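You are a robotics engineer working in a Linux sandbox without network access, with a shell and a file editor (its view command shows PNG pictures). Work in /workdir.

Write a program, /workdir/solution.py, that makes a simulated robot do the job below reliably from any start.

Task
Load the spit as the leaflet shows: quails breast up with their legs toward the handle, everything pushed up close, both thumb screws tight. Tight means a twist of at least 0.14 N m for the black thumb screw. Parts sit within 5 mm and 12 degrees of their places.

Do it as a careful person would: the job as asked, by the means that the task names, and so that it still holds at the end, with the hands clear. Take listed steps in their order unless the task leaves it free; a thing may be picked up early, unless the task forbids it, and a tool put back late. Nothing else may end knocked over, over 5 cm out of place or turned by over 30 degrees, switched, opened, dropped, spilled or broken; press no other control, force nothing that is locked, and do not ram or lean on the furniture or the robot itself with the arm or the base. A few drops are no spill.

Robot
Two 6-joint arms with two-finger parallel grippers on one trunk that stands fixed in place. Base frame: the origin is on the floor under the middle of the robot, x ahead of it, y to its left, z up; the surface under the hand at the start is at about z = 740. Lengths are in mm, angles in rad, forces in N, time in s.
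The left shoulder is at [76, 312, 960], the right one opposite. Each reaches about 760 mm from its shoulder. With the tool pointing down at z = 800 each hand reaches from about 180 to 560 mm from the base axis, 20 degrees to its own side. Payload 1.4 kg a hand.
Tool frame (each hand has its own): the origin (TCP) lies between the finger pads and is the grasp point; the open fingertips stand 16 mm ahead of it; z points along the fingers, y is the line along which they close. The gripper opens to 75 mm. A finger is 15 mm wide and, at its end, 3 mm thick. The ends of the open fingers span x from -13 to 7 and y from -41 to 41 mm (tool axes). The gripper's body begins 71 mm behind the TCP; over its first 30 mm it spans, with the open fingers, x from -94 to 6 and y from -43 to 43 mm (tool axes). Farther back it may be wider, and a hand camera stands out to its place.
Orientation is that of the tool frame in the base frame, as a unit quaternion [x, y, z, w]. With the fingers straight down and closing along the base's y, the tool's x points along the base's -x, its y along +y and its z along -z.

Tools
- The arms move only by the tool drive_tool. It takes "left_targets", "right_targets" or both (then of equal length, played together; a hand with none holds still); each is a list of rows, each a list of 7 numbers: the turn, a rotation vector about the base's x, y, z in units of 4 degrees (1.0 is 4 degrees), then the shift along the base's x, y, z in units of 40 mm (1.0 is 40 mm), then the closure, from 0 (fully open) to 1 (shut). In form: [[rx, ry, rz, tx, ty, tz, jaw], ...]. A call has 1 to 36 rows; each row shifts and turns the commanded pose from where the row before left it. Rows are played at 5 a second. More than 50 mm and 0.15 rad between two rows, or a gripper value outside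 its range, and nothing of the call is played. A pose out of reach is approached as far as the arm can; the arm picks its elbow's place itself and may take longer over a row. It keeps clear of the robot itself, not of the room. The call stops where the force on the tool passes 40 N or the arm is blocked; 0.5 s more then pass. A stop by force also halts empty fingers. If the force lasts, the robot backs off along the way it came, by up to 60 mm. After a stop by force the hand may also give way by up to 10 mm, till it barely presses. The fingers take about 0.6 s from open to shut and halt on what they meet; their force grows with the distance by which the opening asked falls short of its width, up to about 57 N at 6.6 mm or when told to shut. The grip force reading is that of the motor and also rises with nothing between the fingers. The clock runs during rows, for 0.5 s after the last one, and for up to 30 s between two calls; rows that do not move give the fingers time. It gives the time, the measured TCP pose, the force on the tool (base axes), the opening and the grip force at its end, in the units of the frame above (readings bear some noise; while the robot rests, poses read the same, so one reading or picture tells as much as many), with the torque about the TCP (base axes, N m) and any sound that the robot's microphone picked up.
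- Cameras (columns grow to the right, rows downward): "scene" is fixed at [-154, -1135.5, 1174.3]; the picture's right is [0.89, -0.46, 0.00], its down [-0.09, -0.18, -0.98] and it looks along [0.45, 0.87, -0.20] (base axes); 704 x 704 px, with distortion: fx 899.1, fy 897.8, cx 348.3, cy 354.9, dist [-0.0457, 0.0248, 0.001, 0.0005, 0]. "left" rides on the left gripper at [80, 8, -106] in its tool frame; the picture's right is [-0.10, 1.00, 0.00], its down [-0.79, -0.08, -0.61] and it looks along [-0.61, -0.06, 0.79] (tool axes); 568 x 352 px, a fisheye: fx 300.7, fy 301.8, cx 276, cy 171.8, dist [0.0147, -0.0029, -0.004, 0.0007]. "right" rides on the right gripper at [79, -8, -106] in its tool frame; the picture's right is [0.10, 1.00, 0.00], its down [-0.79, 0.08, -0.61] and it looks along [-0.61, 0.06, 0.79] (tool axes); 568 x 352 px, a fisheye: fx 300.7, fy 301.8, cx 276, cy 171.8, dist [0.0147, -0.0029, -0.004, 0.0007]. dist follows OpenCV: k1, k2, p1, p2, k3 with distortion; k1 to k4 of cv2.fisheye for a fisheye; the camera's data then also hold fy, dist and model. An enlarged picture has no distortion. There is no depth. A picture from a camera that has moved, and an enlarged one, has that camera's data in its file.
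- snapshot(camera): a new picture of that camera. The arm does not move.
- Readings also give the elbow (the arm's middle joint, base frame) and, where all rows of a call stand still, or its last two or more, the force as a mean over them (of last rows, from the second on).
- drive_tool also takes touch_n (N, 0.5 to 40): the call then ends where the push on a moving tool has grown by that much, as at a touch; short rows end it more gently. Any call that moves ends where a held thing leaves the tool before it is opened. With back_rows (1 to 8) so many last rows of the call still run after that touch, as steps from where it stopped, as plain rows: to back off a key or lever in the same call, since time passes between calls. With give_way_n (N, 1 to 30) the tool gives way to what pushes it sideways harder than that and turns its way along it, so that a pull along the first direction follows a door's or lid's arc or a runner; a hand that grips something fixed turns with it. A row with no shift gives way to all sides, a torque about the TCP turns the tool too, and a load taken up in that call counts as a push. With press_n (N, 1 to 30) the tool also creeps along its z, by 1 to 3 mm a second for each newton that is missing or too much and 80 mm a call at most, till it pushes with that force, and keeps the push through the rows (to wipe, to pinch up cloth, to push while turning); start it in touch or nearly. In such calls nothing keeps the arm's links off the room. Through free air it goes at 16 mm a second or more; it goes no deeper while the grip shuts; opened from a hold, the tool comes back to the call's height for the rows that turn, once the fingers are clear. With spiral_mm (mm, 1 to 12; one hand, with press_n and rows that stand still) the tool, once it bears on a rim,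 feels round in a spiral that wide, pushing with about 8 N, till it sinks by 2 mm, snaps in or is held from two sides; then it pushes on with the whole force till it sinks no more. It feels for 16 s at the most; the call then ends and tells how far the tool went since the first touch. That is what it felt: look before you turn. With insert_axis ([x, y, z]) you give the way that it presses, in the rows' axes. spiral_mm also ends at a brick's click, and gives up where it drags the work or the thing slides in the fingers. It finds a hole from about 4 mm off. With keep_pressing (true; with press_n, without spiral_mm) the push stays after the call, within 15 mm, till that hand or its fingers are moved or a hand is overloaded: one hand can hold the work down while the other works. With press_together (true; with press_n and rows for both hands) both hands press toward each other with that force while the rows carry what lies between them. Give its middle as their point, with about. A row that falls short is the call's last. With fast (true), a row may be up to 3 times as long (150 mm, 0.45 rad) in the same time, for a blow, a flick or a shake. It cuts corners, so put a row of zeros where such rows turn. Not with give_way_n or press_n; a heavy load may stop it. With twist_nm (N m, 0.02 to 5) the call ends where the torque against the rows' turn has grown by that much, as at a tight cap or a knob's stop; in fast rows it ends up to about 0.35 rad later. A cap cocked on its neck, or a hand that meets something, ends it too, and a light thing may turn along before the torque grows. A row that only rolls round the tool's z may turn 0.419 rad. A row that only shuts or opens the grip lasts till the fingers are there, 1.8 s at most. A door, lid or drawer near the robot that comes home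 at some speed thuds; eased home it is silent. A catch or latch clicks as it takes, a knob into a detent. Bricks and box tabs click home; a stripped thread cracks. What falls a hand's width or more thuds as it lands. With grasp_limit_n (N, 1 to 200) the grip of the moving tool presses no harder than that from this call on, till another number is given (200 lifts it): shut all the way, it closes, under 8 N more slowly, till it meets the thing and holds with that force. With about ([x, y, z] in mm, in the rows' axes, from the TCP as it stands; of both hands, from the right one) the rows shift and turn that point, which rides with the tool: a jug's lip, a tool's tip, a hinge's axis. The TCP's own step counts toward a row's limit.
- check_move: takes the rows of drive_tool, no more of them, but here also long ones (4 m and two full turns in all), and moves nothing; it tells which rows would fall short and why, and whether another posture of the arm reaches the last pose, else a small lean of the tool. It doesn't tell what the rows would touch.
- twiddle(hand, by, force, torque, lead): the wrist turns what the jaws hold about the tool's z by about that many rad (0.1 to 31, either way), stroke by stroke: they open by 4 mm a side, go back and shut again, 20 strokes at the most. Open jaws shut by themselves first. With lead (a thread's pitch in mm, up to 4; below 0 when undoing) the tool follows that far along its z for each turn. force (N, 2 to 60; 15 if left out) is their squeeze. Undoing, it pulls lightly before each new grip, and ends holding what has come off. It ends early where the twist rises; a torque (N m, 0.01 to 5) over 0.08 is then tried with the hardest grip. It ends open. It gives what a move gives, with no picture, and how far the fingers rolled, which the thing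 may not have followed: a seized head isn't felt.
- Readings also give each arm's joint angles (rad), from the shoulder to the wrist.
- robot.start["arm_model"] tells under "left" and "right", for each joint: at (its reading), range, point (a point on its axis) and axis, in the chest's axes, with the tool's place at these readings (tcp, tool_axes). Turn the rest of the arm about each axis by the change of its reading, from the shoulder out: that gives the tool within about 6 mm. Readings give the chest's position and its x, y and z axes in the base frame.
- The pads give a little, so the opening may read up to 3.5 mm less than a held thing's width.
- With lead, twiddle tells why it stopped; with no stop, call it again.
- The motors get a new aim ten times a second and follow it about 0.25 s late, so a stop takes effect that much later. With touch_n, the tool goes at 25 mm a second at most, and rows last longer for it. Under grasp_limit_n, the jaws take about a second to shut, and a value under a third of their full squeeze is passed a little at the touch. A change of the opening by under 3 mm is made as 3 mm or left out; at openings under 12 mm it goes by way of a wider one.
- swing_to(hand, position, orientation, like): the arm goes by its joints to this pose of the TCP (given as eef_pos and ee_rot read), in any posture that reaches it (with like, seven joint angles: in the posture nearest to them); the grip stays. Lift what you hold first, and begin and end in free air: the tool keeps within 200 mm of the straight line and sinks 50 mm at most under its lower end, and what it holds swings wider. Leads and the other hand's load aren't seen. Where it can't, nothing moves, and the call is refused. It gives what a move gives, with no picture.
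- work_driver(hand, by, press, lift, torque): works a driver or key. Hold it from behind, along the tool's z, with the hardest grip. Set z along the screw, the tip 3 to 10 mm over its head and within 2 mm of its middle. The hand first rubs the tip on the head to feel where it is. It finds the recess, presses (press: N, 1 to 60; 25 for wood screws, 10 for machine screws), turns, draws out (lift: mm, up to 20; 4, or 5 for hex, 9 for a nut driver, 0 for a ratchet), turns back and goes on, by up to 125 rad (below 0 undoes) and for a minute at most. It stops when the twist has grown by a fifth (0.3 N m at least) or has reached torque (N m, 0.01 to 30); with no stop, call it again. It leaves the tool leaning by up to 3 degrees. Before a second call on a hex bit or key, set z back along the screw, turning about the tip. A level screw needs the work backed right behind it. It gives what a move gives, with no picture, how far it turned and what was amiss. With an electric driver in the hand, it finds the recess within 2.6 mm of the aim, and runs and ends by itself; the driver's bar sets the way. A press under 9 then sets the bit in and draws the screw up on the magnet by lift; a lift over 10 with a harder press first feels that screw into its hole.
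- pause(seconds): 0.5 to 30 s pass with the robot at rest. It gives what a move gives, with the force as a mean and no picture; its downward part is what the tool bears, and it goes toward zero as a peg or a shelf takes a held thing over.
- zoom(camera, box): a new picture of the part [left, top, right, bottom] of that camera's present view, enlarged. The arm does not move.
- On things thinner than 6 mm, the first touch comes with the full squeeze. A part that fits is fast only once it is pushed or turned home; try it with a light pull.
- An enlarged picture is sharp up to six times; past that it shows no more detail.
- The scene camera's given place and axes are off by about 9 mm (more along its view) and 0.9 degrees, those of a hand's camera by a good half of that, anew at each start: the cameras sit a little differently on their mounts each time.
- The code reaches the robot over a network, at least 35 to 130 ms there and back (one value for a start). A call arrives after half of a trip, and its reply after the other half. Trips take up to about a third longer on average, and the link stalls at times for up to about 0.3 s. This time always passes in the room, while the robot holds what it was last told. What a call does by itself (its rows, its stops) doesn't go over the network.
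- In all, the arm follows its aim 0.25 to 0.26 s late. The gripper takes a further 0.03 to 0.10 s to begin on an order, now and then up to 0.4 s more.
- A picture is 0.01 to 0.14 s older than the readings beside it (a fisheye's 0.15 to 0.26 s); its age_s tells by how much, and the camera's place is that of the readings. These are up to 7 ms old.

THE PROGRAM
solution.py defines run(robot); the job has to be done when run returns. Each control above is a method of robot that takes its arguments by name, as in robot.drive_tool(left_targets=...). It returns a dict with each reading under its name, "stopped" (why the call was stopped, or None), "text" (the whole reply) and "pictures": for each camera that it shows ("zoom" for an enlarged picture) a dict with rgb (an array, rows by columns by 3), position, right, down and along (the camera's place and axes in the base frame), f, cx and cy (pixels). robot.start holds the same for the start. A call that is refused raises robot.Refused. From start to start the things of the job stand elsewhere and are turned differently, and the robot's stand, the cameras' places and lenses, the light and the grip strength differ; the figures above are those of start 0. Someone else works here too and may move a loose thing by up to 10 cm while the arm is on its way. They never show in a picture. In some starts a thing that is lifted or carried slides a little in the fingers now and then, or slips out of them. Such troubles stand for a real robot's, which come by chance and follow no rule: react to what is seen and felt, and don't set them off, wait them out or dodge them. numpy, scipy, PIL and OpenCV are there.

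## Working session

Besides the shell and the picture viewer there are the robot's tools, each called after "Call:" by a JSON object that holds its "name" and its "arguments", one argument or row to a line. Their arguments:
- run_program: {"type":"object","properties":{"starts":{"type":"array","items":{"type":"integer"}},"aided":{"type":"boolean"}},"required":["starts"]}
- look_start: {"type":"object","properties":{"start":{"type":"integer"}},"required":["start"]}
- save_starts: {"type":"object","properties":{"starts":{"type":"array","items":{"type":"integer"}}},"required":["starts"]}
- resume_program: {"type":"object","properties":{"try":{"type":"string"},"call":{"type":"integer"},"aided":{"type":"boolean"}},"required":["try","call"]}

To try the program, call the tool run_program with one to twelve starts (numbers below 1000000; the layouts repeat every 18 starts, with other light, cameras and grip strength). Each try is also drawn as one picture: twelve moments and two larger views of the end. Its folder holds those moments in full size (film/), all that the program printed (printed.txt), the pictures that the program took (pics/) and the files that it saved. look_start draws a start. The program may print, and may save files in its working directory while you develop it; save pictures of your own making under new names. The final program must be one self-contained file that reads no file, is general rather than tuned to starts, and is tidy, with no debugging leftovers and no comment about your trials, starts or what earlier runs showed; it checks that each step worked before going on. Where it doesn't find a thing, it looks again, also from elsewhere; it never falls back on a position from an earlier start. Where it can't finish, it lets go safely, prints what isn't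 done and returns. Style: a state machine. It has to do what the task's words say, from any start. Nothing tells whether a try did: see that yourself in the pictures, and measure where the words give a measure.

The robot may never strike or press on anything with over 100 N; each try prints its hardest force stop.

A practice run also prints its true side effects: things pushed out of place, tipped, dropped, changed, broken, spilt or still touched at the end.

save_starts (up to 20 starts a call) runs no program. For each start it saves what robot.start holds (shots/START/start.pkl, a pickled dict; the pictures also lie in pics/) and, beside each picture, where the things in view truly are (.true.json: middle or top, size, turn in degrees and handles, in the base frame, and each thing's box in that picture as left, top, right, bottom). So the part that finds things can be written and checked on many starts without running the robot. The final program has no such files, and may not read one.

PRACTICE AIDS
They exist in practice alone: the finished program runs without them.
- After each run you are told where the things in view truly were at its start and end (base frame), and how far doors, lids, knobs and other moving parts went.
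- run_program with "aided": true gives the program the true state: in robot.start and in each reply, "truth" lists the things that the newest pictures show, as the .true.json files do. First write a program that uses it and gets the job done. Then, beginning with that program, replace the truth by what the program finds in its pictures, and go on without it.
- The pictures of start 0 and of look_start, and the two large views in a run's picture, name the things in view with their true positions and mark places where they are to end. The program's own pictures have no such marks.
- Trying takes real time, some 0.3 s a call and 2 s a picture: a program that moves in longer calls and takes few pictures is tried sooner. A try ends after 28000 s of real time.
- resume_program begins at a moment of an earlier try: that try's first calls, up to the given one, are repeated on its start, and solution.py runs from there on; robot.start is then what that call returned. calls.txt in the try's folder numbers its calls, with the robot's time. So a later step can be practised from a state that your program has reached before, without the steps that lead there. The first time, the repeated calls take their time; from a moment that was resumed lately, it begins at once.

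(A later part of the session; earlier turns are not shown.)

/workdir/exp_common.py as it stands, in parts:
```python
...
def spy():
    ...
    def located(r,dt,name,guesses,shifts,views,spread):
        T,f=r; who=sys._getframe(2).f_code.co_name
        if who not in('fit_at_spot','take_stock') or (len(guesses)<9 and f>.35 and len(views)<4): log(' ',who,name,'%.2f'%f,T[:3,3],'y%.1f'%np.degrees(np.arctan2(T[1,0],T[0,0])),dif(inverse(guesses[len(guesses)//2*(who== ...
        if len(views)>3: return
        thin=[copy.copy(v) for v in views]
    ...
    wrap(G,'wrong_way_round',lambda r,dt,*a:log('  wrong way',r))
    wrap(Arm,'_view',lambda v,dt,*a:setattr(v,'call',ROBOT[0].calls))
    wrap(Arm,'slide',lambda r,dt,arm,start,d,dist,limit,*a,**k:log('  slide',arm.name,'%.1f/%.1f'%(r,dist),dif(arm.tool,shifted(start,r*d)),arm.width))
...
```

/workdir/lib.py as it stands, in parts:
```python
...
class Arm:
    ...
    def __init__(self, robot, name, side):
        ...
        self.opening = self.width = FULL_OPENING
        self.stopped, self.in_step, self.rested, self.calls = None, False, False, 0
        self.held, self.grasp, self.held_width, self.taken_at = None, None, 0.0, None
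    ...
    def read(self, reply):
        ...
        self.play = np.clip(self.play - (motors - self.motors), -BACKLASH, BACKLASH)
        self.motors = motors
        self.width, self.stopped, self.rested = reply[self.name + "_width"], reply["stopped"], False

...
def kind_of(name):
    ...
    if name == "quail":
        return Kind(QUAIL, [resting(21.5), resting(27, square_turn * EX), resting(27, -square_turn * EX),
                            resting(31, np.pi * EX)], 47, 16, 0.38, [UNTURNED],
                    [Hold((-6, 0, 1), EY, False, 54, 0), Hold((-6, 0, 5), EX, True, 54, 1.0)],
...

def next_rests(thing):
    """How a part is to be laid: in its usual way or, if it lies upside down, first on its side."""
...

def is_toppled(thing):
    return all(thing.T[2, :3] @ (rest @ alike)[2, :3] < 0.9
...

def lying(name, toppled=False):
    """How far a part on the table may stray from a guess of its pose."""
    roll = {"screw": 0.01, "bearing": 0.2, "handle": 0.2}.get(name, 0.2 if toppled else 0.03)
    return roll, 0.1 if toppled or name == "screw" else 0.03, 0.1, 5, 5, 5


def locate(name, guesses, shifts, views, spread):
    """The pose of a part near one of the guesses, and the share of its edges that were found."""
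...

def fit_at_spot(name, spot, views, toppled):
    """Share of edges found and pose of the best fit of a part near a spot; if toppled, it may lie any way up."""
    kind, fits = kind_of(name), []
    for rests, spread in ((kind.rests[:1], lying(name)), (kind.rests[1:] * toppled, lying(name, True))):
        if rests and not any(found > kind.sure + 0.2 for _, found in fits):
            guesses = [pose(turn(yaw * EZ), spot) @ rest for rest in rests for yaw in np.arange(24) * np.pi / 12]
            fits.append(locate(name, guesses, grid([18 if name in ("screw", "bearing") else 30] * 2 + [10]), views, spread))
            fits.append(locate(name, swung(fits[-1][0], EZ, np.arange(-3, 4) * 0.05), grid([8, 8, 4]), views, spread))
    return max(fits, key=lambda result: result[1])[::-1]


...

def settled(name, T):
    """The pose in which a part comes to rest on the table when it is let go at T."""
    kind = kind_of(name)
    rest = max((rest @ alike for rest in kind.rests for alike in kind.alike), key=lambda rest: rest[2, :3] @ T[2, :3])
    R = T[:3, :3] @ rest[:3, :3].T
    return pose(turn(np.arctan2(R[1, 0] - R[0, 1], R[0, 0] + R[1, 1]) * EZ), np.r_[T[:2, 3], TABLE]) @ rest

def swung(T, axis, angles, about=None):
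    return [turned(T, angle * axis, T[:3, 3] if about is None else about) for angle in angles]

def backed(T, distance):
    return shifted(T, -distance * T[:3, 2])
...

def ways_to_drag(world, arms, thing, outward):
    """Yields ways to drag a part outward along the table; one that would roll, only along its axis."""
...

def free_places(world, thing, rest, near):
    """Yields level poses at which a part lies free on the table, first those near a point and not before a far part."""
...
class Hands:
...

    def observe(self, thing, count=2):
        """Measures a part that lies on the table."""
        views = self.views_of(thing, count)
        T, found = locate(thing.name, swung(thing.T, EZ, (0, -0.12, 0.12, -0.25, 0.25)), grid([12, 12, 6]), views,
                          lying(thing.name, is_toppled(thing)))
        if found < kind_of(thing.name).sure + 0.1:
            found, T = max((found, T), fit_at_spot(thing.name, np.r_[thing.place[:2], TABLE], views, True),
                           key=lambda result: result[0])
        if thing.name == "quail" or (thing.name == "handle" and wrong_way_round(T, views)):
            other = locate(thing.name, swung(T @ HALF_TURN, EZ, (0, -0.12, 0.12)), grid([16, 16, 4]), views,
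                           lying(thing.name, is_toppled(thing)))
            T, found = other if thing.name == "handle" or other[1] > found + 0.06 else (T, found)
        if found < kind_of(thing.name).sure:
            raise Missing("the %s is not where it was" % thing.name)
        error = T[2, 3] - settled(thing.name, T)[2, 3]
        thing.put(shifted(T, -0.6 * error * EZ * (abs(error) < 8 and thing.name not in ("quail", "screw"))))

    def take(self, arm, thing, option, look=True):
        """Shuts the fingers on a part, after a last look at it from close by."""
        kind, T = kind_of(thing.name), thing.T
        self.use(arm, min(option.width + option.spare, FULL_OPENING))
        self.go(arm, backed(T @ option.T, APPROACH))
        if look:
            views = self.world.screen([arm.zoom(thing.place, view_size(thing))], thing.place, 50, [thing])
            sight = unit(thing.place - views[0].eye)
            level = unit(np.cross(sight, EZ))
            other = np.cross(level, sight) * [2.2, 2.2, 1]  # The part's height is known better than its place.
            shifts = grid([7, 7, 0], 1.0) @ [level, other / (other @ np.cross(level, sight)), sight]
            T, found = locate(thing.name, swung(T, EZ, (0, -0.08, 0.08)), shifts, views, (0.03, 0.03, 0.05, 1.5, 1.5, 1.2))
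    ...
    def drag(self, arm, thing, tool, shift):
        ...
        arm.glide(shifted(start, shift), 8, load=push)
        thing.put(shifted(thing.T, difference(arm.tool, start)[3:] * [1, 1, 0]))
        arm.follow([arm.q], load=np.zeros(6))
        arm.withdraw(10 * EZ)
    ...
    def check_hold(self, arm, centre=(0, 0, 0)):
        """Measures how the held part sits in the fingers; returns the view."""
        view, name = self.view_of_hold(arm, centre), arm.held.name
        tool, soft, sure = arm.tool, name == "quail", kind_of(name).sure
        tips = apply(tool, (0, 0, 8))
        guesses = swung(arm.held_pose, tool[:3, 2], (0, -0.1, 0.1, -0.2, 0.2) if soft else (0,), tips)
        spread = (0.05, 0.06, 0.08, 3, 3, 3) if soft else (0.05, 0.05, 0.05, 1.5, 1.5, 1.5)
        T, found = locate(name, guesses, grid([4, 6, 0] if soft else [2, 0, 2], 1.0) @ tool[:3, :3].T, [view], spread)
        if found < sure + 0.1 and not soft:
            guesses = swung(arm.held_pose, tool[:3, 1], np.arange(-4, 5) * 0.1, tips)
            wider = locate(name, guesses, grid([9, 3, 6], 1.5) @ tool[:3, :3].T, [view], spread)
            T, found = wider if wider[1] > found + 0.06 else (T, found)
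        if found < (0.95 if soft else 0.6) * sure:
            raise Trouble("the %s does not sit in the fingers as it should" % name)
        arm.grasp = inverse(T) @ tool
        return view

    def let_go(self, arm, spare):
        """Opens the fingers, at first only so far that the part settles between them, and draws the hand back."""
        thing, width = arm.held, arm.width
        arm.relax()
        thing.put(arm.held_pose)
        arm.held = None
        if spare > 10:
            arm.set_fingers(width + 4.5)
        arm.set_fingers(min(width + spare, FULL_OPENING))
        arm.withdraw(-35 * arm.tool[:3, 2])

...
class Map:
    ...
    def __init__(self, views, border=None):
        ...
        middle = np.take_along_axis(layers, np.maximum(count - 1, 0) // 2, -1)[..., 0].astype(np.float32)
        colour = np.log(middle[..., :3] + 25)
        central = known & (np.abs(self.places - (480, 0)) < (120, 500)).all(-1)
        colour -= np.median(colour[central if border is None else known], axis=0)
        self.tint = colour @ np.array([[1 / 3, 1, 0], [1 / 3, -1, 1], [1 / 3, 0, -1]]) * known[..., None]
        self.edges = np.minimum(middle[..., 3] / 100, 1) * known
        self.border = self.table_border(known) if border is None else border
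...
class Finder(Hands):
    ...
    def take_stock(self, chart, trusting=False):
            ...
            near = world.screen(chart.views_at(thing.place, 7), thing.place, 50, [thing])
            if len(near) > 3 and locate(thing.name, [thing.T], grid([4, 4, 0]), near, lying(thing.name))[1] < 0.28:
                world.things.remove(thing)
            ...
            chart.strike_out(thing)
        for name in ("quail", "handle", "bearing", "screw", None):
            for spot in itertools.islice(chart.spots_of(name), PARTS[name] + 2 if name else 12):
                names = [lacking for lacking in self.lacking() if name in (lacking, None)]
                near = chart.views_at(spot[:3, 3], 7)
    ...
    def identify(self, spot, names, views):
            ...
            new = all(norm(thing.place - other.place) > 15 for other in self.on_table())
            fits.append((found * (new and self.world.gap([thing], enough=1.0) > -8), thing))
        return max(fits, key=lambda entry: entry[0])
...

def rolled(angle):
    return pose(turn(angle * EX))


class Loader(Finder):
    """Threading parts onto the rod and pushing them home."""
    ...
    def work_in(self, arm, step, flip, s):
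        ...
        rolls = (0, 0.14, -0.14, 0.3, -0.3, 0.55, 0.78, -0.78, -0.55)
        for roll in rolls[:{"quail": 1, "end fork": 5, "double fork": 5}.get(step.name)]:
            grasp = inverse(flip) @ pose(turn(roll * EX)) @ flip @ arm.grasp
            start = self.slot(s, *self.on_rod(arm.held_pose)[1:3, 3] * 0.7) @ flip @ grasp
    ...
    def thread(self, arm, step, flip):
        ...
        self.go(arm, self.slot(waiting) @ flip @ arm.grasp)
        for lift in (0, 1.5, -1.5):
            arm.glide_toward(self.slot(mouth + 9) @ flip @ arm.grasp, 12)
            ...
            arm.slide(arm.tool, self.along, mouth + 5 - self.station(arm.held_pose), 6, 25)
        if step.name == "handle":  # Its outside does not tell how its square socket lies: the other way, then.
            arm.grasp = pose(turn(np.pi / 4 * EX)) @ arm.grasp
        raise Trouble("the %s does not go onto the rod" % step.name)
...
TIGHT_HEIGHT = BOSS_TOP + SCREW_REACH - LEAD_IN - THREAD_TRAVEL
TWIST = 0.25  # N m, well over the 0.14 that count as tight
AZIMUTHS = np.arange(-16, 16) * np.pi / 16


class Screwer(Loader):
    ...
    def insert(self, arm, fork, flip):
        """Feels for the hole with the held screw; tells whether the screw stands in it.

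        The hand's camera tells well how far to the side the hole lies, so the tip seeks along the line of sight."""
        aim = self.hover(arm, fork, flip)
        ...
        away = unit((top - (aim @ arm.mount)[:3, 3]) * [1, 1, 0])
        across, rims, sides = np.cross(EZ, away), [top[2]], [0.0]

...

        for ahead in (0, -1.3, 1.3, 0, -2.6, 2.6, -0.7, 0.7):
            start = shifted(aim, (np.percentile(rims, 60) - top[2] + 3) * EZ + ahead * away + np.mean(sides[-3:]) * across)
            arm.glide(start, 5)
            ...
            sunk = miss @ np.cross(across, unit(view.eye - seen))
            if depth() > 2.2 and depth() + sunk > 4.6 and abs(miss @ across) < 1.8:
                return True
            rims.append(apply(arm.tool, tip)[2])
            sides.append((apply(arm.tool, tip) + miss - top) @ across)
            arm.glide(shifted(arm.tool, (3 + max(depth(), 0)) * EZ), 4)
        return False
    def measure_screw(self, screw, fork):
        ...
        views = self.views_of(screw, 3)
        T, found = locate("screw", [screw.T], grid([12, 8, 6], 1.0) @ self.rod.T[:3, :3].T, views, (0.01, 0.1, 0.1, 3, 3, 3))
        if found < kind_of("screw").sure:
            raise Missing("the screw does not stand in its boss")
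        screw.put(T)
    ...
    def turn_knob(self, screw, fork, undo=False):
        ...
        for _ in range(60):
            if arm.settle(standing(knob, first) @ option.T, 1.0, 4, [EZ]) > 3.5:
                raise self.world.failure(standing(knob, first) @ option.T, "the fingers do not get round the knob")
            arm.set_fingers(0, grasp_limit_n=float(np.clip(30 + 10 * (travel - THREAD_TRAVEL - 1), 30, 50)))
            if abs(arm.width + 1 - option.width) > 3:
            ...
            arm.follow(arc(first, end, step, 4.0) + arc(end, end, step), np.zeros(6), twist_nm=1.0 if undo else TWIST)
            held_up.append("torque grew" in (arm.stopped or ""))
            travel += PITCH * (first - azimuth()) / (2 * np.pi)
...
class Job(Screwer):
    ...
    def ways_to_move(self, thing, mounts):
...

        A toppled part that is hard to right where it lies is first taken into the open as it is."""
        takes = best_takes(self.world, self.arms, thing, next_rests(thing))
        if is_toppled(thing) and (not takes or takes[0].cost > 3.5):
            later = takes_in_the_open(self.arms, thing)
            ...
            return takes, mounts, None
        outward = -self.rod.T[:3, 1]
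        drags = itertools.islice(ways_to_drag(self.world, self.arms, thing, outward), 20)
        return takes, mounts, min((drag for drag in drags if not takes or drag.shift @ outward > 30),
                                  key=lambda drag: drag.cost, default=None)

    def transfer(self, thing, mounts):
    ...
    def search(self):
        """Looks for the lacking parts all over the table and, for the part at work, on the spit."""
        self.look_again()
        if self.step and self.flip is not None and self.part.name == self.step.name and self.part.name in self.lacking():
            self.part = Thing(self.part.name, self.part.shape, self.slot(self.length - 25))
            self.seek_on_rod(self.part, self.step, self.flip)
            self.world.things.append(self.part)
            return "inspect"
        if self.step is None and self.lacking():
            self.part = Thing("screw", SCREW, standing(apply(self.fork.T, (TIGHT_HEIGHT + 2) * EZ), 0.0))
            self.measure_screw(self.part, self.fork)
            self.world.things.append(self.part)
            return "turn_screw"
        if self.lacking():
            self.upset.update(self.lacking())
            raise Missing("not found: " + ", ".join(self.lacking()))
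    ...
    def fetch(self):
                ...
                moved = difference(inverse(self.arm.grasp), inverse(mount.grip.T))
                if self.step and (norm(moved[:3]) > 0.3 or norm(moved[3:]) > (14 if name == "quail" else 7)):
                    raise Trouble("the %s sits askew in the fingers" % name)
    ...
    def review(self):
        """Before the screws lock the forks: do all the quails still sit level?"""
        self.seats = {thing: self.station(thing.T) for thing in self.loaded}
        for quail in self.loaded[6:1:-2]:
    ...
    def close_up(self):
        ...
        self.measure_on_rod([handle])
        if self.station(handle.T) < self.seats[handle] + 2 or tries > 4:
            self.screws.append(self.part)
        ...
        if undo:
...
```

```bash
cd /workdir && grep -n "^HANDLE\|^def square\|^ROD_END\|^HOLDER\|ROD_LENGTH =" -A3 src/d_shapes.py | head -50; cat > ed14.py <<'EOF'
from e import *
# ---- A, B: screws
sub('''def fit_at_spot(name, spot, views, toppled):''','''def tint_of(colours):
    """Brightness, red against green and green against blue."""
    return np.log(colours + 25.0) @ np.array([[1 / 3, 1, 0], [1 / 3, -1, 1], [1 / 3, 0, -1]])


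def is_black(T, views):
    """Whether the views show black, against the table, where a screw at T would have its knob."""
    tints = []
    for view in views:
        whole = tint_of(view.rgb[::8, ::8].reshape(-1, 3))
        hue = np.abs(whole[:, 1:]).max(1)
        plain = whole[hue <= max(0.2, np.percentile(hue, 20))]
        knob = tint_of(sample(view.rgb, view.project(apply(T, grid([4, 6, 6])))))
        tints.append(np.median(knob, 0) - np.median(plain[plain[:, 0] >= np.median(plain[:, 0])], 0))
    return (np.abs(np.median(tints, 0) - (-1.3, 0, 0)) < (0.75, 0.1, 0.12)).all()


def locate_lying(name, guesses, shifts, views, toppled):
    T, found = locate(name, guesses, shifts, views, lying(name, toppled))
    return T, found * (name != "screw" or is_black(T, views))


def fit_at_spot(name, spot, views, toppled):''')
cut('''    kind, fits = kind_of(name), []
    for rests, spread in''','''    return max(fits, key=lambda result: result[1])[::-1]''','''    kind, fits = kind_of(name), []
    shifts = grid([18, 18, 12]) + 4 * EZ if name == "screw" else grid([18 if name == "bearing" else 30] * 2 + [10])
    for rests, upset in ((kind.rests[:1], False), (kind.rests[1:] * toppled, True)):
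        if rests and not any(found > kind.sure + 0.2 for _, found in fits):
            guesses = [pose(turn(yaw * EZ), spot) @ rest for rest in rests for yaw in np.arange(24) * np.pi / 12]
            fits.append(locate_lying(name, guesses, shifts, views, upset))
            fits.append(locate_lying(name, swung(fits[-1][0], EZ, np.arange(-3, 4) * 0.05), grid([8, 8, 4]), views, upset))
''')
sub('''        colour = np.log(middle[..., :3] + 25)
        central = known & (np.abs(self.places - (480, 0)) < (120, 500)).all(-1)
        colour -= np.median(colour[central if border is None else known], axis=0)
        self.tint = colour @ np.array([[1 / 3, 1, 0], [1 / 3, -1, 1], [1 / 3, 0, -1]]) * known[..., None]
''','''        tint, central = tint_of(middle[..., :3]), known & (np.abs(self.places - (480, 0)) < (120, 500)).all(-1)
        self.tint = (tint - np.median(tint[central if border is None else known], axis=0)) * known[..., None]
''')
sub('''locate(thing.name, [thing.T], grid([4, 4, 0]), near, lying(thing.name))[1] < 0.28''','''locate_lying(thing.name, [thing.T], grid([4, 4, 0]), near, False)[1] < 0.28''')
sub('''def lying(name, toppled=False):
    """How far a part on the table may stray from a guess of its pose."""
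    roll = {"screw": 0.01, "bearing": 0.2, "handle": 0.2}.get(name, 0.2 if toppled else 0.03)
    return roll, 0.1 if toppled or name == "screw" else 0.03, 0.1, 5, 5, 5


''','')
sub('''    T, found = locate(name, guesses, shifts, views, lying(name, toppled))
''','''    """The same for a part on the table, which may stray only a little from level."""
    roll = {"screw": 0.01, "bearing": 0.2, "handle": 0.2}.get(name, 0.2 if toppled else 0.03)
    T, found = locate(name, guesses, shifts, views, (roll, 0.1 if toppled or name == "screw" else 0.03, 0.1, 5, 5, 5))
''')
sub('''"""The same for a part on the table, which''','''"""Locates a part on the table, which''')
sub('''        for name in ("quail", "handle", "bearing", "screw", None):
            for spot in itertools.islice(chart.spots_of(name), PARTS[name] + 2 if name else 12):
''','''        holes = [holder.T @ pose(None, x * EX) for holder in world.named("holder") for x in (-28, 28)]
        for name in ("quail", "handle", "bearing", "screw", None):
            spots = itertools.islice(chart.spots_of(name), PARTS[name] + 2 if name else 12)
            for spot in itertools.chain(holes * (name == "screw"), spots):
''')
sub('''            fits.append((found * (new and self.world.gap([thing], enough=1.0) > -8), thing))''',
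'''            free = thing.low[2] > TABLE - 11 and self.world.gap([thing], self.world.named("holder"), 1.0) > -8
            fits.append((found * (new and free), thing))''')
# ---- C: handle
sub('''def rolled(angle):
    return pose(turn(angle * EX))


''','')
sub('''def backed(T, distance):''','''def rolled(angle):
    return pose(turn(angle * EX))


def backed(T, distance):''')
sub('''def settled(name, T):''','''def socket_fits(T, views):
    """For each view into a handle's square socket: how well it fits as at T, and rolled by an eighth of a turn."""
    mouth = apply(T, -50 * EX)
    return [[search(SOCKET, [T @ rolled(roll)], grid([0, 2, 2], 0.5) @ T[:3, :3].T, [view], (0.04, 0.01, 0.01, 1, 1, 1),
                    spans=(1.2, 0.8, 0.6), view_slack=0.05)[1] for roll in (0, np.pi / 4)]
            for view in views if unit(mouth - view.eye) @ T[:3, 0] > 0.28 and view.shows(view.project(mouth[None]))[0]]


def settled(name, T):''')
cut('''    def observe(self, thing, count=2):''','''    def take(self, arm''','''    def observe(self, thing, count=2):
        """Measures a part that lies on the table."""
        name, views, toppled = thing.name, self.views_of(thing, count), is_toppled(thing)
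        T, found = locate_lying(name, swung(thing.T, EZ, (0, -0.12, 0.12, -0.25, 0.25)), grid([12, 12, 6]), views, toppled)
        if found < kind_of(name).sure + 0.1:
            found, T = max((found, T), fit_at_spot(name, np.r_[thing.place[:2], TABLE], views, True),
                           key=lambda result: result[0])
        if name == "quail" or (name == "handle" and wrong_way_round(T, views)):
            other = locate_lying(name, swung(T @ HALF_TURN, EZ, (0, -0.12, 0.12)), grid([16, 16, 4]), views, toppled)
            T, found = other if name == "handle" or other[1] > found + 0.06 else (T, found)
        if found < kind_of(name).sure:
            raise Missing("the %s is not where it was" % name)
        error = T[2, 3] - settled(name, T)[2, 3]
        thing.put(shifted(T, -0.6 * error * EZ * (abs(error) < 8 and name not in ("quail", "screw"))))
        if name == "handle":
            self.check_socket(thing, views)

    def check_socket(self, handle, views):
        """A handle's eight sides do not tell how its square socket lies; a look into its end does."""
        fits = socket_fits(handle.T, views)
        if np.max(fits, initial=0) < 0.45:
            with contextlib.suppress(Trouble):
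                wish = unit(handle.T[:3, 0] - 0.7 * EZ)
                fits += socket_fits(handle.T, self.close_views(apply(handle.T, -50 * EX), 70, 1, [handle], wishes=[wish]))
        if sum(other - same for same, other in fits) > 0.12:
            handle.put(handle.T @ rolled(np.pi / 4))

''')
sub('''        thing.put(shifted(thing.T, difference(arm.tool, start)[3:] * [1, 1, 0]))
''','''        thing.put(dragged(thing, difference(arm.tool, start)[3:] * [1, 1, 0]))
''')
sub('''def swung(T, axis, angles, about=None):''','''def can_roll(thing):
    return thing.name in ("bearing", "handle") and abs(thing.T[2, 0]) < 0.5


def dragged(thing, shift):
    """The pose of a part after its top is drawn along by a shift. A part that rolls goes half as far."""
    across = unit(np.cross(EZ, thing.T[:3, 0])) if can_roll(thing) else np.zeros(3)
    rolling = across * (across @ shift) / 2
    T = shifted(turned(thing.T, np.cross(EZ, rolling) / 14, thing.place), shift - rolling)
    return settled(thing.name, T) if can_roll(thing) else T


def swung(T, axis, angles, about=None):''')
cut('''def ways_to_drag(world, arms, thing, outward):''','''def free_places(''','''def ways_to_drag(world, arms, thing, shifts, outward):
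    """Yields ways to drag a part along the table by the first of the shifts that can be done."""
    points, options = apply(thing.T, thing.shape.points), []
    tips = np.array([(x, y, 16) for x in (-5, 6.5) for y in (-3, 3)])
    offsets = np.outer((0, -20, 20, -38, 38), thing.T[:3, 0]) if thing.name == "handle" else np.outer((0, 6), outward)
    for spot in thing.place + offsets if shifts else ():
        spot[2] = points[norm((points - spot)[:, :2]) < 12, 2].max(initial=spot[2])
        for z, spin in itertools.product(downward_directions(1.27, 1.35), np.arange(20) * np.pi / 10):
            R = turn(spin * z) @ axes_from(EY, z)
            ends = tips @ R.T
            edge = np.r_[ends.mean(0)[:2] - 5 * z[:2], ends[:, 2].min()]
            cost = 0.05 * norm((spot - thing.place)[:2]) + 0.5 * z @ outward + 0.5 * (1 + z[2])
            options.append((cost, pose(R, spot - edge)))
    for cost, tool in sorted(options, key=lambda option: option[0]):
        able = [arm for arm in arms if arm.reach(tool, 0.12) is not None]
        if not able or min(piece.low[2] for piece in hand_at(tool, 0)) < TABLE + 8:
            continue
        gap = world.gap(hand_at(shifted(tool, 7 * EZ), 0) + hand_at(shifted(tool, -5 * EZ), 0), (thing,), 8.0)
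        for shift in shifts if gap > 3 else ():
            able_too = [arm for arm in able if arm.reach(shifted(tool, shift), 0.1) is not None]
            if able_too and all(world.gap(hand_at(shifted(tool, share * shift), 0) +
                                          [Thing("", thing.shape, shifted(thing.T, share * shift))], (thing,), 4.0) > 3
                                for share in np.linspace(1, 0, int(norm(shift) / 10), endpoint=False)):
                yield Drag(cost + 0.3 * (8 - gap) - 0.04 * shift @ outward + 2 * world.failures_near(tool),
                           able_too[0], tool, shift)
                break


def best_drag(world, arms, thing, shifts, outward):
    drags = itertools.islice(ways_to_drag(world, arms, thing, shifts, outward), 20)
    return min(drags, key=lambda drag: drag.cost, default=None)


def outward_shifts(thing, outward, least):
    """Shifts that take a part outward by at least so many mm; one that would roll, about along its axis."""
    ways = [turn(angle * EZ) @ outward for angle in (0, 0.4, -0.4, 0.8, -0.8, 1.2, -1.2, 1.5, -1.5)]
    return [length * way for way in ways for length in (90, 60, 35)
            if length * way @ outward > least and (not can_roll(thing) or abs(way @ thing.T[:3, 0]) > 0.75)]


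def lies_on_wrong_side(thing, mounts):
    """Whether a handle lies so that the table is in the way of all the mounts."""
    heights = settled(thing.name, thing.T)[2:3] - (0, 0, 0, TABLE)
    return thing.name == "handle" and bool(mounts) and \\
        all(np.isinf(lean_costs(heights, mount.grip.T, mount.grip.width + mount.grip.spare, 1.8)[0]) for mount in mounts)


''')
sub('''        A toppled part that is hard to right where it lies is first taken into the open as it is."""
        takes = best_takes(self.world, self.arms, thing, next_rests(thing))
''','''        A handle on a wrong side is rolled onto the next, if need be after it is carried into the open.
        A toppled part that is hard to right where it lies is first taken into the open as it is."""
        outward = -self.rod.T[:3, 1]
        if lies_on_wrong_side(thing, mounts):
            shift = 22 * unit(np.cross(EZ, thing.T[:3, 0]))
            roll = best_drag(self.world, self.arms, thing, sorted((shift, -shift), key=lambda way: -way @ outward), np.zeros(3))
            if roll and roll.cost < 1.2:
                return [], mounts, roll
            mounts = [mount._replace(grip=mount.grip._replace(T=rolled(np.pi / 4) @ mount.grip.T)) for mount in mounts]
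        takes = best_takes(self.world, self.arms, thing, next_rests(thing))
''')
sub('''        outward = -self.rod.T[:3, 1]
        drags = itertools.islice(ways_to_drag(self.world, self.arms, thing, outward), 20)
        return takes, mounts, min((drag for drag in drags if not takes or drag.shift @ outward > 30),
                                  key=lambda drag: drag.cost, default=None)
''','''        return takes, mounts, best_drag(self.world, self.arms, thing, outward_shifts(thing, outward, 30 * bool(takes)), outward)
''')
cut('''def next_rests(thing):''','''def is_toppled''','''def present_rest(name, T):
    """The rest, turned as the part is, into which it comes when it is let go at T."""
    kind = kind_of(name)
    return max((rest @ alike for rest in kind.rests for alike in kind.alike), key=lambda rest: rest[2, :3] @ T[2, :3])


def next_rests(thing):
    """How a part is to be laid: in its usual way or, if it lies upside down, first on its side."""
    rests = kind_of(thing.name).rests
    if thing.name in ("quail", "end fork") and thing.T[2, 2] < -0.5:
        return [rest for rest in rests if abs(rest[2, 1]) > 0.85]
    return [present_rest(thing.name, thing.T)] if thing.name == "handle" else rests[:2 if thing.name == "bearing" else 1]


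''')
sub('''    kind = kind_of(name)
    rest = max((rest @ alike for rest in kind.rests for alike in kind.alike), key=lambda rest: rest[2, :3] @ T[2, :3])
    R = T''','''    rest = present_rest(name, T)
    R = T''')
sub('''        for roll in rolls[:{"quail": 1, "end fork": 5, "double fork": 5}.get(step.name)]:
            grasp = inverse(flip) @ pose(turn(roll * EX)) @ flip @ arm.grasp''','''        for roll in rolls[:{"quail": 1, "bearing": None}.get(step.name, 5)]:
            grasp = inverse(flip) @ rolled(roll) @ flip @ arm.grasp''')
sub('''        if step.name == "handle":  # Its outside does not tell how its square socket lies: the other way, then.
            arm.grasp = pose(turn(np.pi / 4 * EX)) @ arm.grasp''','''        if step.name == "handle":  # Its square socket may lie the other way.
            arm.grasp = rolled(np.pi / 4) @ arm.grasp''')
# ---- D: quail
sub('''        return Kind(QUAIL, [resting(21.5), resting(27, square_turn * EX), resting(27, -square_turn * EX),
                            resting(31, np.pi * EX)], 47, 16, 0.38, [UNTURNED],''','''        sides = [resting(height, pitch * EY) @ rolled(way * roll) for way in (1, -1)
                 for height, roll, pitch in ((28, 1.08, 0), (29, 1.85, -0.17), (31, 2.55, 0))]
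        return Kind(QUAIL, [resting(21.5), *sides, resting(31, np.pi * EX)], 47, 16, 0.38, [UNTURNED],''')
cut('''        view, name = self.view_of_hold(arm, centre), arm.held.name''','''    def let_go(''','''        view, name = self.view_of_hold(arm, centre), arm.held.name
        tool, soft, sure = arm.tool, name == "quail", kind_of(name).sure
        tips, spread = apply(tool, (0, 0, 8)), (0.05, 0.06, 0.08, 3, 3, 3) if soft else (0.05, 0.05, 0.05, 1.5, 1.5, 1.5)

        def slipped(slides, pitches, yaws, shifts):
            guesses = [shifted(T, slide * tool[:3, 2]) for pitched in swung(arm.held_pose, tool[:3, 1], pitches, tips)
                       for T in swung(pitched, tool[:3, 2], yaws, tips) for slide in slides]
            return locate(name, guesses, shifts @ tool[:3, :3].T, [view], spread)

        if soft:
            little = (0, 5), (0,), (0, -0.1, 0.1, -0.2, 0.2), grid([5, 6, 0], 1.0)
            much = (2, 10, 18), (0, -0.15, 0.15, -0.3, 0.3), (0, -0.15, 0.15), grid([12, 5, 0], 1.5)
        else:
            little, much = ((0,), (0,), (0,), grid([2, 0, 2], 1.0)), ((0,), np.arange(-4, 5) * 0.1, (0,), grid([9, 3, 6], 1.5))
        T, found = slipped(*little)
        if found < sure + 0.11:
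            wider = slipped(*much)
            T, found = wider if wider[1] > found + 0.07 else (T, found)
        if found < (1.1 if soft else 0.6) * sure:
            raise Trouble("the %s does not sit in the fingers as it should" % name)
        nearer = 0.03 * soft * (view.eye - T[:3, 3])  # From close by a quail looks a little smaller than its model.
        arm.grasp = inverse(shifted(T, nearer)) @ tool
        return view

''')
sub('''(14 if name == "quail" else 7)''','''(10 if name == "quail" else 7)''')
sub('''for lift in (0, 1.5, -1.5):''','''for lift in (0, -2, 2):''')
# ---- E: knob
sub('''TWIST = 0.25  # N m, well over the 0.14 that count as tight''','''TWIST = 0.19  # N m, well over the 0.14 that count as tight''')
sub('''        self.stopped, self.in_step, self.rested, self.calls = None, False, False, 0''','''        self.stopped, self.in_step, self.rested, self.calls, self.twist = None, False, False, 0, 0.0''')
sub('''        self.motors = motors
''','''        self.motors, self.twist = motors, reply[self.name + "_torque"][2]
''')
sub('''held_up.append("torque grew" in (arm.stopped or ""))''','''held_up.append("torque grew" in (arm.stopped or "") or arm.twist > 0.9 * TWIST)''')
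sub('''            if arm.settle(standing(knob, first) @ option.T, 1.0, 4, [EZ]) > 3.5:
                raise self.world.failure(standing(knob, first) @ option.T, "the fingers do not get round the knob")
''','''            start = standing(knob, first) @ option.T
            if arm.settle(start, 1.0, 4, [EZ]) > 3.5 and arm.settle(start, 2.0, 4, [EZ]) > 3.5:
                raise self.world.failure(start, "the fingers do not get round the knob")
''')
sub('''        T, found = locate("screw", [screw.T], grid([12, 8, 6], 1.0) @ self.rod.T[:3, :3].T, views, (0.01, 0.1, 0.1, 3, 3, 3))
        if found < kind_of("screw").sure:
            raise Missing''','''        for shifts in (grid([12, 8, 6], 1.0), grid([30, 8, 6], 1.5)):
            T, found = locate("screw", [screw.T], shifts @ self.rod.T[:3, :3].T, views, (0.01, 0.1, 0.1, 3, 3, 3))
            if found > kind_of("screw").sure:
                break
        else:
            raise Missing''')
cut('''        """Looks for the lacking parts all over the table and''','''        if self.step and self.flip is not None''','''        """Looks for the lacking parts all over the table and, for the part at work, on the spit."""
        if self.step is None:
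            screw = Thing("screw", SCREW, standing(apply(self.fork.T, (TIGHT_HEIGHT + 2) * EZ), 0.0))
            with contextlib.suppress(Missing):
                self.measure_screw(screw, self.fork)
                self.part = screw
                self.world.things.append(screw)
                return "turn_screw"
        self.look_again()
''')
cut('''        if self.step is None and self.lacking():''','''        if self.lacking():
            self.upset.update''','')
sub('''        self.seats = {thing: self.station(thing.T) for thing in self.loaded}''','''        self.seats = {thing: max(self.station(thing.T), step.seat * self.length / ROD_LENGTH)
                      for thing, step in zip(self.loaded, LEAFLET_STEPS)}''')
sub('''self.seats[handle] + 2 or tries''','''self.seats[handle] + 2.5 or tries''')
sub('''undo = drawn > 2.5 and''','''undo = drawn > 3 and''')
# ---- F: insert
sub('''        """Feels for the hole with the held screw; tells whether the screw stands in it.

        The hand's camera tells well how far to the side the hole lies, so the tip seeks along the line of sight."""''','''        """Feels for the hole with the held screw, round where it is seen; tells whether the screw stands in it."""''')
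sub('''        across, rims, sides = np.cross(EZ, away), [top[2]], [0.0]''','''        across, rims = np.cross(EZ, away), [top[2]]''')
sub('''        for ahead in (0, -1.3, 1.3, 0, -2.6, 2.6, -0.7, 0.7):
            start = shifted(aim, (np.percentile(rims, 60) - top[2] + 3) * EZ + ahead * away + np.mean(sides[-3:]) * across)''','''        for ahead, aside in PROBES:
            start = shifted(aim, (np.percentile(rims, 60) - top[2] + 3) * EZ + ahead * away + aside * across)''')
sub('''abs(miss @ across) < 1.8:''','''abs(miss @ across) < 0.9 + 0.9 * min(len(rims), 3):''')
sub('''            sides.append((apply(arm.tool, tip) + miss - top) @ across)
''','')
sub('''AZIMUTHS = np.arange(-16, 16) * np.pi / 16
''','''AZIMUTHS = np.arange(-16, 16) * np.pi / 16
PROBES = 1.8 * np.array([(0, 0), (-1, 0), (1, 0), (0, 1), (0, -1), (0, 0), (-1.9, 0), (-1, 1), (-1, -1), (1.9, 0)])
''')
EOF
```

```text
5:def square(x, half_y, half_z, y=0.0, z=0.0):
6-    """A rectangular ring across the x axis."""
7-    return np.array([(x, y + a * half_y, z + b * half_z) for a, b in ((1, 1), (-1, 1), (-1, -1), (1, -1))], float)
8-
--
131:HANDLE = Shape([lathe([(-50, 14.4), (-34, 14.4)], 8), lathe([(-34, 14.1), (45, 14.1), (50, 11)], 8)],
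132-               [(square(-50, 6.5, 6.5), -EX)], spacing=4)
133-QUAIL = Fleshy([lathe([(-47, 19), (-35, 27), (22, 27), (47, 13)], 10) + 5.5 * EZ], [
134-    [(-35.6, 14.5, 4.4, 7.2), (-23, 7.6, 0.8, 17.4), (0.1, 4.5, -2, 15.8), (27, 1.1, -6.8, 12.2)],           # flank
--
154:ROD_END = Shape([[square(-60, 4, 4), square(-POINT_LENGTH, 4, 4), square(0, 1, 1)]], spacing=2)
155:HOLDER = Shape([block((-55, -25, -9), (55, 25, 9))], spacing=6)
156-TRAY = Shape([block((-200, -57.5, -7), (200, 57.5, -3))] +
157-             [block((-200, y - 2, -3), (200, y + 2, 7)) for y in (-55.5, 55.5)] +
158-             [block((x - 2, -57.5, -3), (x + 2, 57.5, 7)) for x in (-198, 198)], spacing=10)
```

```bash
cd /workdir && for d in runs/04[5-8]_*; do n=$(grep -c " stroke " $d/log.txt 2>/dev/null); [ "$n" -gt 0 ] 2>/dev/null && { echo -n "$d: "; grep -E " stroke | swing " $d/log.txt | python3 -c "
import sys,re
o=[]
for l in sys.stdin:
    if ' swing ' in l: o.append('|'+l.split()[2][0]); continue
    t=re.findall(r'\[([^\]]*)\]',l)[2].split(); o.append('%.0f'%float(t[2])+('*' if 'torque grew' in l else ''))
print(' '.join(o))"; }; done
```

```text
runs/045_start4: |l 4 6 7 5 8 7 8 8 9 6 4 12 5 8* 12*
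runs/046_start15: |l 5 6 10 8 4 3 9 6 9 8 4 6 6 2* 20 -4* -2* |r 12 5 5 8 8 11 5 6 3 6 8 11 8 1 5 5 13 -1 14* 1 10*
runs/047_start16: |l 6 7 4 3 6 4 11 10 5 4 5 6 7 6* 3* |r 8 6 6 4 5 7 7 7 6 9 5 5 8 9 10 9 11* 47 17* 8* |r -8 |r 21* 17*
runs/047_start3: |l 3 3 6 8 7 5 6 5 |l |l |l
runs/047_start5: |l 6 9 4 8 4 8 6 10 5 3 9 7 5 8 2 19 4* 40 10* 1* |r 11 5 4 6 8 10 5 7 10 5 5 8 4 11 10 16 6* 4*
runs/047_start8: |l 4 9 5 4 6 4 5 8 6 7 6 6 7 19 -5* 28 5* 34 3* 8* |l -5 |l 31 15 -5* 37 -3* -5 -5* 39 -3* 6* |r 5 6 4 6 10 5 11 7 8 8 5 8 8 8 7 2 8 52 -2* 22* 16* |r -7 |r -4* 8* |r -7 |r 1* 39 -2* 11* 41 6* 23 -4* 25 -2* 7* 25 -6* 13* 26 -5* 22 -4* 7*
runs/048_start10: |l 4 6 4 5 1 -1 4 6 1 4 4 7 4 -2* 16* |r 3 5 3 4 -1 1 6 4 4 4 4 4 2 2 22 0* 41 17* |r -7 |r 19 16* 16*
runs/048_start11: |l 6 2 8 3 0 5 3 6 2 1 -1 5 0 18 -6* 29 20 35 3 -2* 32 8* |r 5 7 4 4 7 7 1 6 5 5 4 5 5 6 5 1 0* 23*
runs/048_start12: |l 2 1 1 5 -1 -1 -4 0 3 2 -2 -1 -1 2 3 5 2 -1 6 10* 24 |l -2* 9 15 20 17* 28* |r -4 4 1 2 -1 -2 -1 -1 -1 -3 -4 -2 0 1 3 -2 2 2 1 0 0 -3 3 1 24 6* 28* |r -8 |r 21 12* 29 28 22*
runs/048_start13: |l 6 |l 3 3 2 1 3 3 5 3 0 1 0 5 0 3 1 2 2 6 2 3 -4* 31 18* |l -4* 14* |r 2 0 6 1 3 0 0 0 4 0 -2 0 -2 3 -1 -1 0 35 31 29 28 35 31 -3
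runs/048_start2: |l 1 0 1 0 3 4 2 4 3 2 3 4 0 2 7 1 3 0* 13* |r 4 0 4 4 7 -1 1 2 7 -1 1 4 |r 5 2 1 -1 3 2 2 21 -6* 23 29 22 19 -1* 10* |r -5 |r 31 19 16 -5* 26 20 17* |r |r 22 -4* 13* |r -7 |r 23 -3* 24 25 28*
runs/048_start27: |l 1 0 2 4 2 3 2 6 2 4 5 4 3 2 4 -4 -4* 18 18 10* |r 3 4 6 4 5 8 2 3 8 6 3 9 4 25 5* 14 8 4 27 7* 11 8 4 -6* 19* |r -7 |r 25 16* 4 7 1 3* 3 23* |r -8 |r 5* 7 17*
runs/048_start6: |l 3 4 3 3 -1 2 2 -1 5 4 3 1 2 7* 33 28 -1* |r 0 4 4 2 6 4 6 5 1 4 7 3 5 4 20 1 1 -2 -9* 6* |r -4 |r 27 -6* 13*
```

```bash
cd /workdir && cat >> ed14.py <<'EOF'
sub('''QUAIL = Fleshy(''','''SOCKET = Shape([], [(square(-50, 6.2, 6.2), -EX)], spacing=0.7)
QUAIL = Fleshy(''')
EOF
rm -rf /tmp/src_bak; cp -r src /tmp/src_bak; python3 ed14.py || { rm -rf src; cp -r /tmp/src_bak src; echo RESTORED; }; ./build.sh exp9.py; python3 lint.py; grep -n "lying(" src/*.py | grep -v locate_lying; cat layouts.py | head -40
```

```text
unused globals []
unknown attrs ['CORNER', 'SIZE', 'STEP']
unused attrs ['__doc__', 'advance', 'back_off', 'change_hands', 'close_up', 'fetch', 'find_parts', 'gauge', 'give_up', 'inspect', 'recover', 'review', 'set_screw', 'shoot', 'turn_screw']
bad call take 1011
long lines []
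from dev import *
import json,glob
class A:
    def __init__(s,name,side): s.name=name; s.side=side; s.base=np.eye(4); s.offsets=np.zeros(6); s.held=None; s.width=75; s.shift=np.zeros(3)
    shift_at=Arm.shift_at; reach=Arm.reach; tool_at=Arm.tool_at
def truth_of(s):
    seen={}
    return pickle.load(open(f'/workdir/surveys/seen.pkl','rb'))[s]
def job0(s): return pickle.load(open('/workdir/surveys/furniture.pkl','rb'))[s]['collar']
def layout(s,off=(0,0,0)):
    job=Loader.__new__(Loader); job.arms=[A('left',1),A('right',-1)]; W=job.world=World(); job.loaded=[]; job.length=451.
    T=truth_of(s); tr=lambda n:[t for t in T if n in t['name']]
    def add(name,shape,t,yaw=0,loc=(0,0,0)):
        th=Thing(name,shape,flat(np.array(t['centre'])+off,deg(t['yaw']+yaw))@pose(None,loc)); W.things.append(th); return th
    add('bearing',BEARING,tr('bearing')[0])
    for t in tr('end fork'): add('end fork',END_FORK,t,0,(-17.5,0,-5))
    for t in tr('double'): add('double fork',DOUBLE_FORK,t)
    for t in tr('raw quail'): add('quail',QUAIL,t,0,(0,0,-5.5))
    for t in tr('handle'): add('handle',HANDLE,t)
    for t in tr('black'):
        J=load_state(f'/workdir/surveys/job{s}.pkl'); P=np.array(t['centre'])-job0(s)+J.rod.place; m=min(J.world.named('screw'),key=lambda k:norm(k.place-P))
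        R=m.T[:3,:3] if norm(m.place-P)<50 else turn(np.pi/2*EY); W.things.append(Thing('screw',SCREW,pose(R,t['centre'])@pose(None,(-13.5,0,0))))
    qs=tr('raw quail'); add('tray',TRAY,tr('tray')[0] if tr('tray') else dict(centre=np.mean([q['centre'] for q in qs],0)-[0,0,24],yaw=np.mean([q['yaw'] for q in qs])-1)); h=add('holder',HOLDER,tr('holder')[0])
    F=pickle.load(open('/workdir/surveys/furniture.pkl','rb'))[s]; c=F['collar']+[0,0,1]; W.things.append(Thing('leaflet',LEAFLET,F['leaflet'])); W.border=F['border']
    S=flat(np.array(c)+off,deg(-90)); job.rod=Thing('rod',ROD,S); W.things+=[Thing('stand',STAND,S),job.rod]
    return job
```

```bash
cd /workdir && sed -i "s/^Loader.rod_error=lambda \*a:np.zeros(3)/Loader.rod_error=lambda *a:np.zeros(3)\nG['socket_fits']=lambda *a:[[1,0]]; G['is_black']=lambda *a:True/" mock.py && python3 - <<'EOF'
s=open('/workdir/exp_common.py').read()
s=s.replace("T,f=r; who=sys._getframe(2).f_code.co_name\n","T,f=r; who=sys._getframe(2).f_code.co_name\n        if who in('locate_lying','slipped'): who=sys._getframe(3).f_code.co_name\n")
s=s.replace("    wrap(Arm,'_view'","    wrap(G,'socket_fits',lambda r,dt,*a:log('  socket',np.array(r).ravel()*100))\n    wrap(G,'is_black',lambda r,dt,T,vs:log('  not black',T[:3,3],true_near('screw',T[:3,3])) if not r and len(vs)<4 else 0)\n    wrap(Arm,'_view'")
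open('/workdir/exp_common.py','w').write(s)
EOF
./build.sh exp9.py; nproc; (timeout 400 python3 mock.py 17 1 > m1.txt 2>&1 &  timeout 400 python3 mock.py 14 2 > m2.txt 2>&1; wait); cat m1.txt m2.txt
```

```text
2
== layout 17 [590. 190. 820.]
   DRAG
   transfer end fork [606.2  -3.1] -> [516.2  -3.1] clear 4s
   DRAG
   transfer handle [ 634. -146.] -> [ 625.  -225.3] clear 9s
   DRAG
   transfer handle [ 625.  -225.3] -> [ 614.2 -227.4] clear 3s
   transfer handle [ 614.2 -227.4] -> [400. -60.] clear 1s
   lift cost 3.5 double fork left transfer
   transfer double fork [673.  79.] -> [505.  80.] clear 6s
   transfer bearing [509. 253.] -> [505. -60.] fetch 1s
   spike right look -0.01 z [-32.4  35.5 -31.2]
   spike right look 0.33 z [-16.9  18.8 -51.4]
   spike right look 0.58 z [  0.   11.4 -56.2]
   transfer end fork [575.  322.8] -> [505. -60.] fetch 2s
   swing left tilt 0.70 2.16
   transfer screw [417.4 366. ] -> [400. -60.] fetch 1s
   swing right tilt 0.90 2.36
   end None 9 2 changes 3 calls 678 rows 6207 pics 147 cpu 45 routes 166 4s
== layout 1 [490. 240. 820.]
   transfer bearing [350. 442.] -> [365. -25.] fetch 5s
   transfer end fork [314.2 338.6] -> [330. -25.] fetch 3s
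   spike left look 0.56 z [ -0.   43.  -37.8]
   spike left look 0.56 z [  0.   43.  -37.8]
   transfer double fork [453. 172.] -> [365. -25.] fetch 6s
   spike right look 0.33 z [-16.9  -0.  -54.7]
   transfer end fork [426.3 351. ] -> [400. -25.] fetch 2s
   swing left tilt 0.15 2.75
   transfer screw [264.8 212.2] -> [365.  10.] fetch 1s
   swing right tilt 0.15 2.75
   end None 9 2 changes 3 calls 618 rows 5683 pics 136 cpu 73 routes 150 3s
== layout 14 [590. 240. 820.]
   DRAG
   transfer end fork [631.2  11.5] -> [541.2  11.5] clear 4s
   transfer end fork [541.2  11.5] -> [400. -60.] make_room 1s
   transfer double fork [635. 104.] -> [635. 104.] clear 10s
   DRAG
   transfer double fork [635. 104.] -> [545. 104.] clear 5s
   spike right look -0.01 z [-32.4  35.5 -31.2]
   spike right look 0.28 z [-16.9  35.3 -41.9]
   transfer double fork [545. 104.] -> [400. -60.] fetch 2s
   spike right look 0.58 z [ -0.   19.6 -53.8]
   transfer end fork [519.  469.5] -> [400. -60.] fetch 1s
   DRAG
   transfer handle [ 696. -381.] -> [ 686.8 -375. ] fetch 2s
   transfer handle [ 686.8 -375. ] -> [400. -60.] fetch 1s
   swing left tilt 0.70 2.36
   transfer screw [504.6 204.8] -> [400. -60.] fetch 1s
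   swing right tilt 0.90 2.16
   end None 9 2 changes 5 calls 706 rows 6444 pics 150 cpu 67 routes 170 4s
== layout 2 [590. 290. 820.]
   transfer bearing [452. 380.] -> [400.  80.] fetch 1s
   spike left look -0.34 z [ 16.9  41.1 -36.1]
   spike right look -0.01 z [-32.4  35.5 -31.2]
   transfer double fork [542. 157.] -> [505. -95.] fetch 3s
   spike right look 0.33 z [-16.9  18.8 -51.4]
   transfer end fork [689.7 433.8] -> [ 505. -165.] fetch 2s
   DRAG
   transfer handle [ 592. -299.] -> [ 581.1 -300.1] fetch 2s
   swing left tilt 0.50 2.16
   transfer screw [481.5 230.5] -> [505.  10.] fetch 1s
   swing right tilt 0.90 1.96
   end None 9 2 changes 5 calls 665 rows 5806 pics 135 cpu 41 routes 147 3s
```

```bash
cd /workdir && grep -l "take_stock" t*.py q*.py mj.py m2.py; ls surveys | head -50; cat mj.py; ls runs/048_start17/f018* runs/048_start17/f019* runs/048_start1/f118* runs/048_start1/f119* 2>/dev/null
```

```text
t5.py
t5m.py
0.pkl
1.pkl
10.pkl
11.pkl
12.pkl
13.pkl
14.pkl
15.pkl
16.pkl
17.pkl
2.pkl
3.pkl
4.pkl
5.pkl
6.pkl
7.pkl
8.pkl
9.pkl
chains.pkl
furniture.pkl
job0.pkl
job1.pkl
job10.pkl
job11.pkl
job12.pkl
job13.pkl
job14.pkl
job15.pkl
job16.pkl
job17.pkl
job2.pkl
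job3.pkl
job4.pkl
job5.pkl
job6.pkl
job7.pkl
job8.pkl
job9.pkl
seen.pkl
tracks0.pkl
tracks11.pkl
tracks12.pkl
tracks13.pkl
tracks14.pkl
tracks2.pkl
tracks3.pkl
tracks5.pkl
tracks7.pkl
tracks8.pkl
import cv2,sys,glob,numpy as np
ims=[]
for a in sys.argv[1:]:
    run,*calls=a.split(':')
    for c in calls:
        for f in sorted(glob.glob(f'/workdir/runs/{run}/f{int(c):04d}_*.jpg')):
            im=cv2.imread(f)
            for k in range(im.shape[1]//400):
                t=im[:,400*k:400*k+400].copy(); cv2.putText(t,f'{run[-3:]} {c}',(5,20),0,.6,(0,255,255),2); ims.append(t)
n=4; ims+=[ims[0]*0]*(-len(ims)%n)
cv2.imwrite('/workdir/v/a.png',np.vstack([np.hstack(ims[i:i+n]) for i in range(0,len(ims),n)]))
runs/048_start1/f1189_fit_at_spot_qu.pkl
runs/048_start1/f1189_observe.jpg
runs/048_start1/f1189_observe_qu.pkl
runs/048_start1/f1199_fit_at_spot_qu.pkl
runs/048_start1/f1199_observe.jpg
runs/048_start1/f1199_observe_qu.pkl
runs/048_start17/f0189_fit_at_spot_do.pkl
runs/048_start17/f0189_fit_at_spot_en.pkl
```

```bash
cd /workdir && cat t5.py; cat > t51.py <<'EOF'
from dev import *
D=fitcase('runs/048_start17/f0189_fit_at_spot_do.pkl'); J=jobs('048_start17'); j=J[min(J)][0]; h,=j.world.named('holder')
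for x in (-28,28):
    spot=apply(h.T,x*EX); t0=time.time(); f,th=j.identify(spot,['screw'],D['views']); print(spot,'%.2f'%f,show(th.T),'%.1fs'%(time.time()-t0))
    f,T=fit_at_spot('screw',np.r_[spot[:2],TABLE],D['views'],True); print('  ','%.2f'%f,show(T))
for c in (1189,1199):
    D=fitcase('runs/048_start1/f%d_observe_qu.pkl'%c); t0=time.time(); f,T=fit_at_spot('quail',np.r_[D['T'][:2,3],TABLE],D['views'],True); print('%.2f -> %.2f'%(D['f'],f),show(T),D['truth'],'%.1fs'%(time.time()-t0))
n=0
for f in sorted(glob.glob('runs/048_*/f*_observe_sc.pkl')):
    D=fitcase(f)
    if D['f']>.45: n+=1; is_black(D['T'],D['views']) or print('NOT BLACK',f,D['T'][:3,3],D['truth'])
print(n)
EOF
timeout 500 python3 t51.py
```

```text
from layouts import *
import lib
for s in map(int,sys.argv[1:]):
    t0=time.time()
    D=load_state(f'surveys/{s}.pkl'); views=[x[3] for x in D['shots']]; S=find_stand(Map(views)); G=levelling(apply(S,[(0,0,-80)])); S=G@S
    for v in views: v.T=G@v.T
    job=Finder.__new__(Finder); job.world=World(); job.rod=Thing('rod',ROD,S); job.world.things+=[Thing('stand',STAND,S),job.rod]
    L=layout(s); off=S[:3,3]-L.rod.place; truth=[(t.name,t.place+off,t.T) for t in L.world.named(*PARTS)]
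    near=lambda P,names=PARTS:min([(norm((p-P)[:2]),n,T) for n,p,T in truth if n in names],key=lambda e:e[0])
    out=[]
    def close(place,*a): out.append('CLOSE(%s %.0f)'%near(place)[1::-1]); return None
    job.close_views=close; idf=job.identify
    def identify(spot,names,vs):
        if vs is None:
            d,n,T=near(spot); return (0.7 if d<32 and n in names else 0),1,Thing(n,kind_of(n).shape,shifted(T,off))
        f,lead,th=idf(spot,names,vs); d,n,T=near(th.place,[th.name]); ok=d<12 and min(norm(difference(T@a,th.T)[:3]) if th.name not in('screw','bearing','handle') else 0 for a in kind_of(th.name).alike)<.2
        acc=f>kind_of(th.name).sure+.1 and lead>.08
        if acc or ok or f>.45: out.append('%s%s %.2f%s'%('' if ok else 'FALSE' if acc else 'f:',th.name[:2],f,'' if acc else '?'))
        return f,lead,th
    job.identify=identify
    job.take_stock(job.chart_table(views)); print(s,*out,'LACK' if job.lacking() else '',job.lacking() or '','%.0fs'%(time.time()-t0),flush=True)
[405.9 214.1 748.8] 0.00 [405.2 209.6 770.3] x[-55.  -16.1  -0.6] z[-0.6 -0.2 57.3] 0.8s
   0.00 [393.8 196.7 754.2] x[ 15.1 -55.3   0. ] z[-0.   0.  57.3]
[399.6 269.7 748.6] 0.68 [401.6 270.1 786.4] x[ -1.8  -0.6 -57.3] z[-48.1 -31.1   1.9] 0.7s
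   0.67 [401.7 270.1 786.4] x[ -1.7  -0.5 -57.3] z[53.6 20.3 -1.8]
0.20 -> 0.41 [ 580.  -154.8  773.4] x[ 51.7 -24.6  -1.5] z[21.9 44.4 28.9] TRUE [584, -145, 770] y-24 t62 4.5s
0.25 -> 0.43 [ 579.7 -151.2  767.8] x[ 52.1 -23.8  -0.5] z[21.1 45.5 27.7] TRUE [584, -145, 770] y-24 t62 8.4s
NOT BLACK runs/048_start13/f2605_observe_sc.pkl [629.9 371.9 741.7] TRUE [590, 305, 852] y-151 t0
NOT BLACK runs/048_start13/f2612_observe_sc.pkl [631.7 369.4 737.6] TRUE [590, 305, 852] y-151 t0
NOT BLACK runs/048_start13/f2623_observe_sc.pkl [629.6 360.6 742.9] TRUE [590, 305, 852] y-151 t0
NOT BLACK runs/048_start13/f2630_observe_sc.pkl [629.9 372.  743.4] TRUE [590, 305, 852] y-151 t0
NOT BLACK runs/048_start13/f2640_observe_sc.pkl [615.5 373.3 763.5] TRUE [590, 305, 852] y-151 t0
29
```

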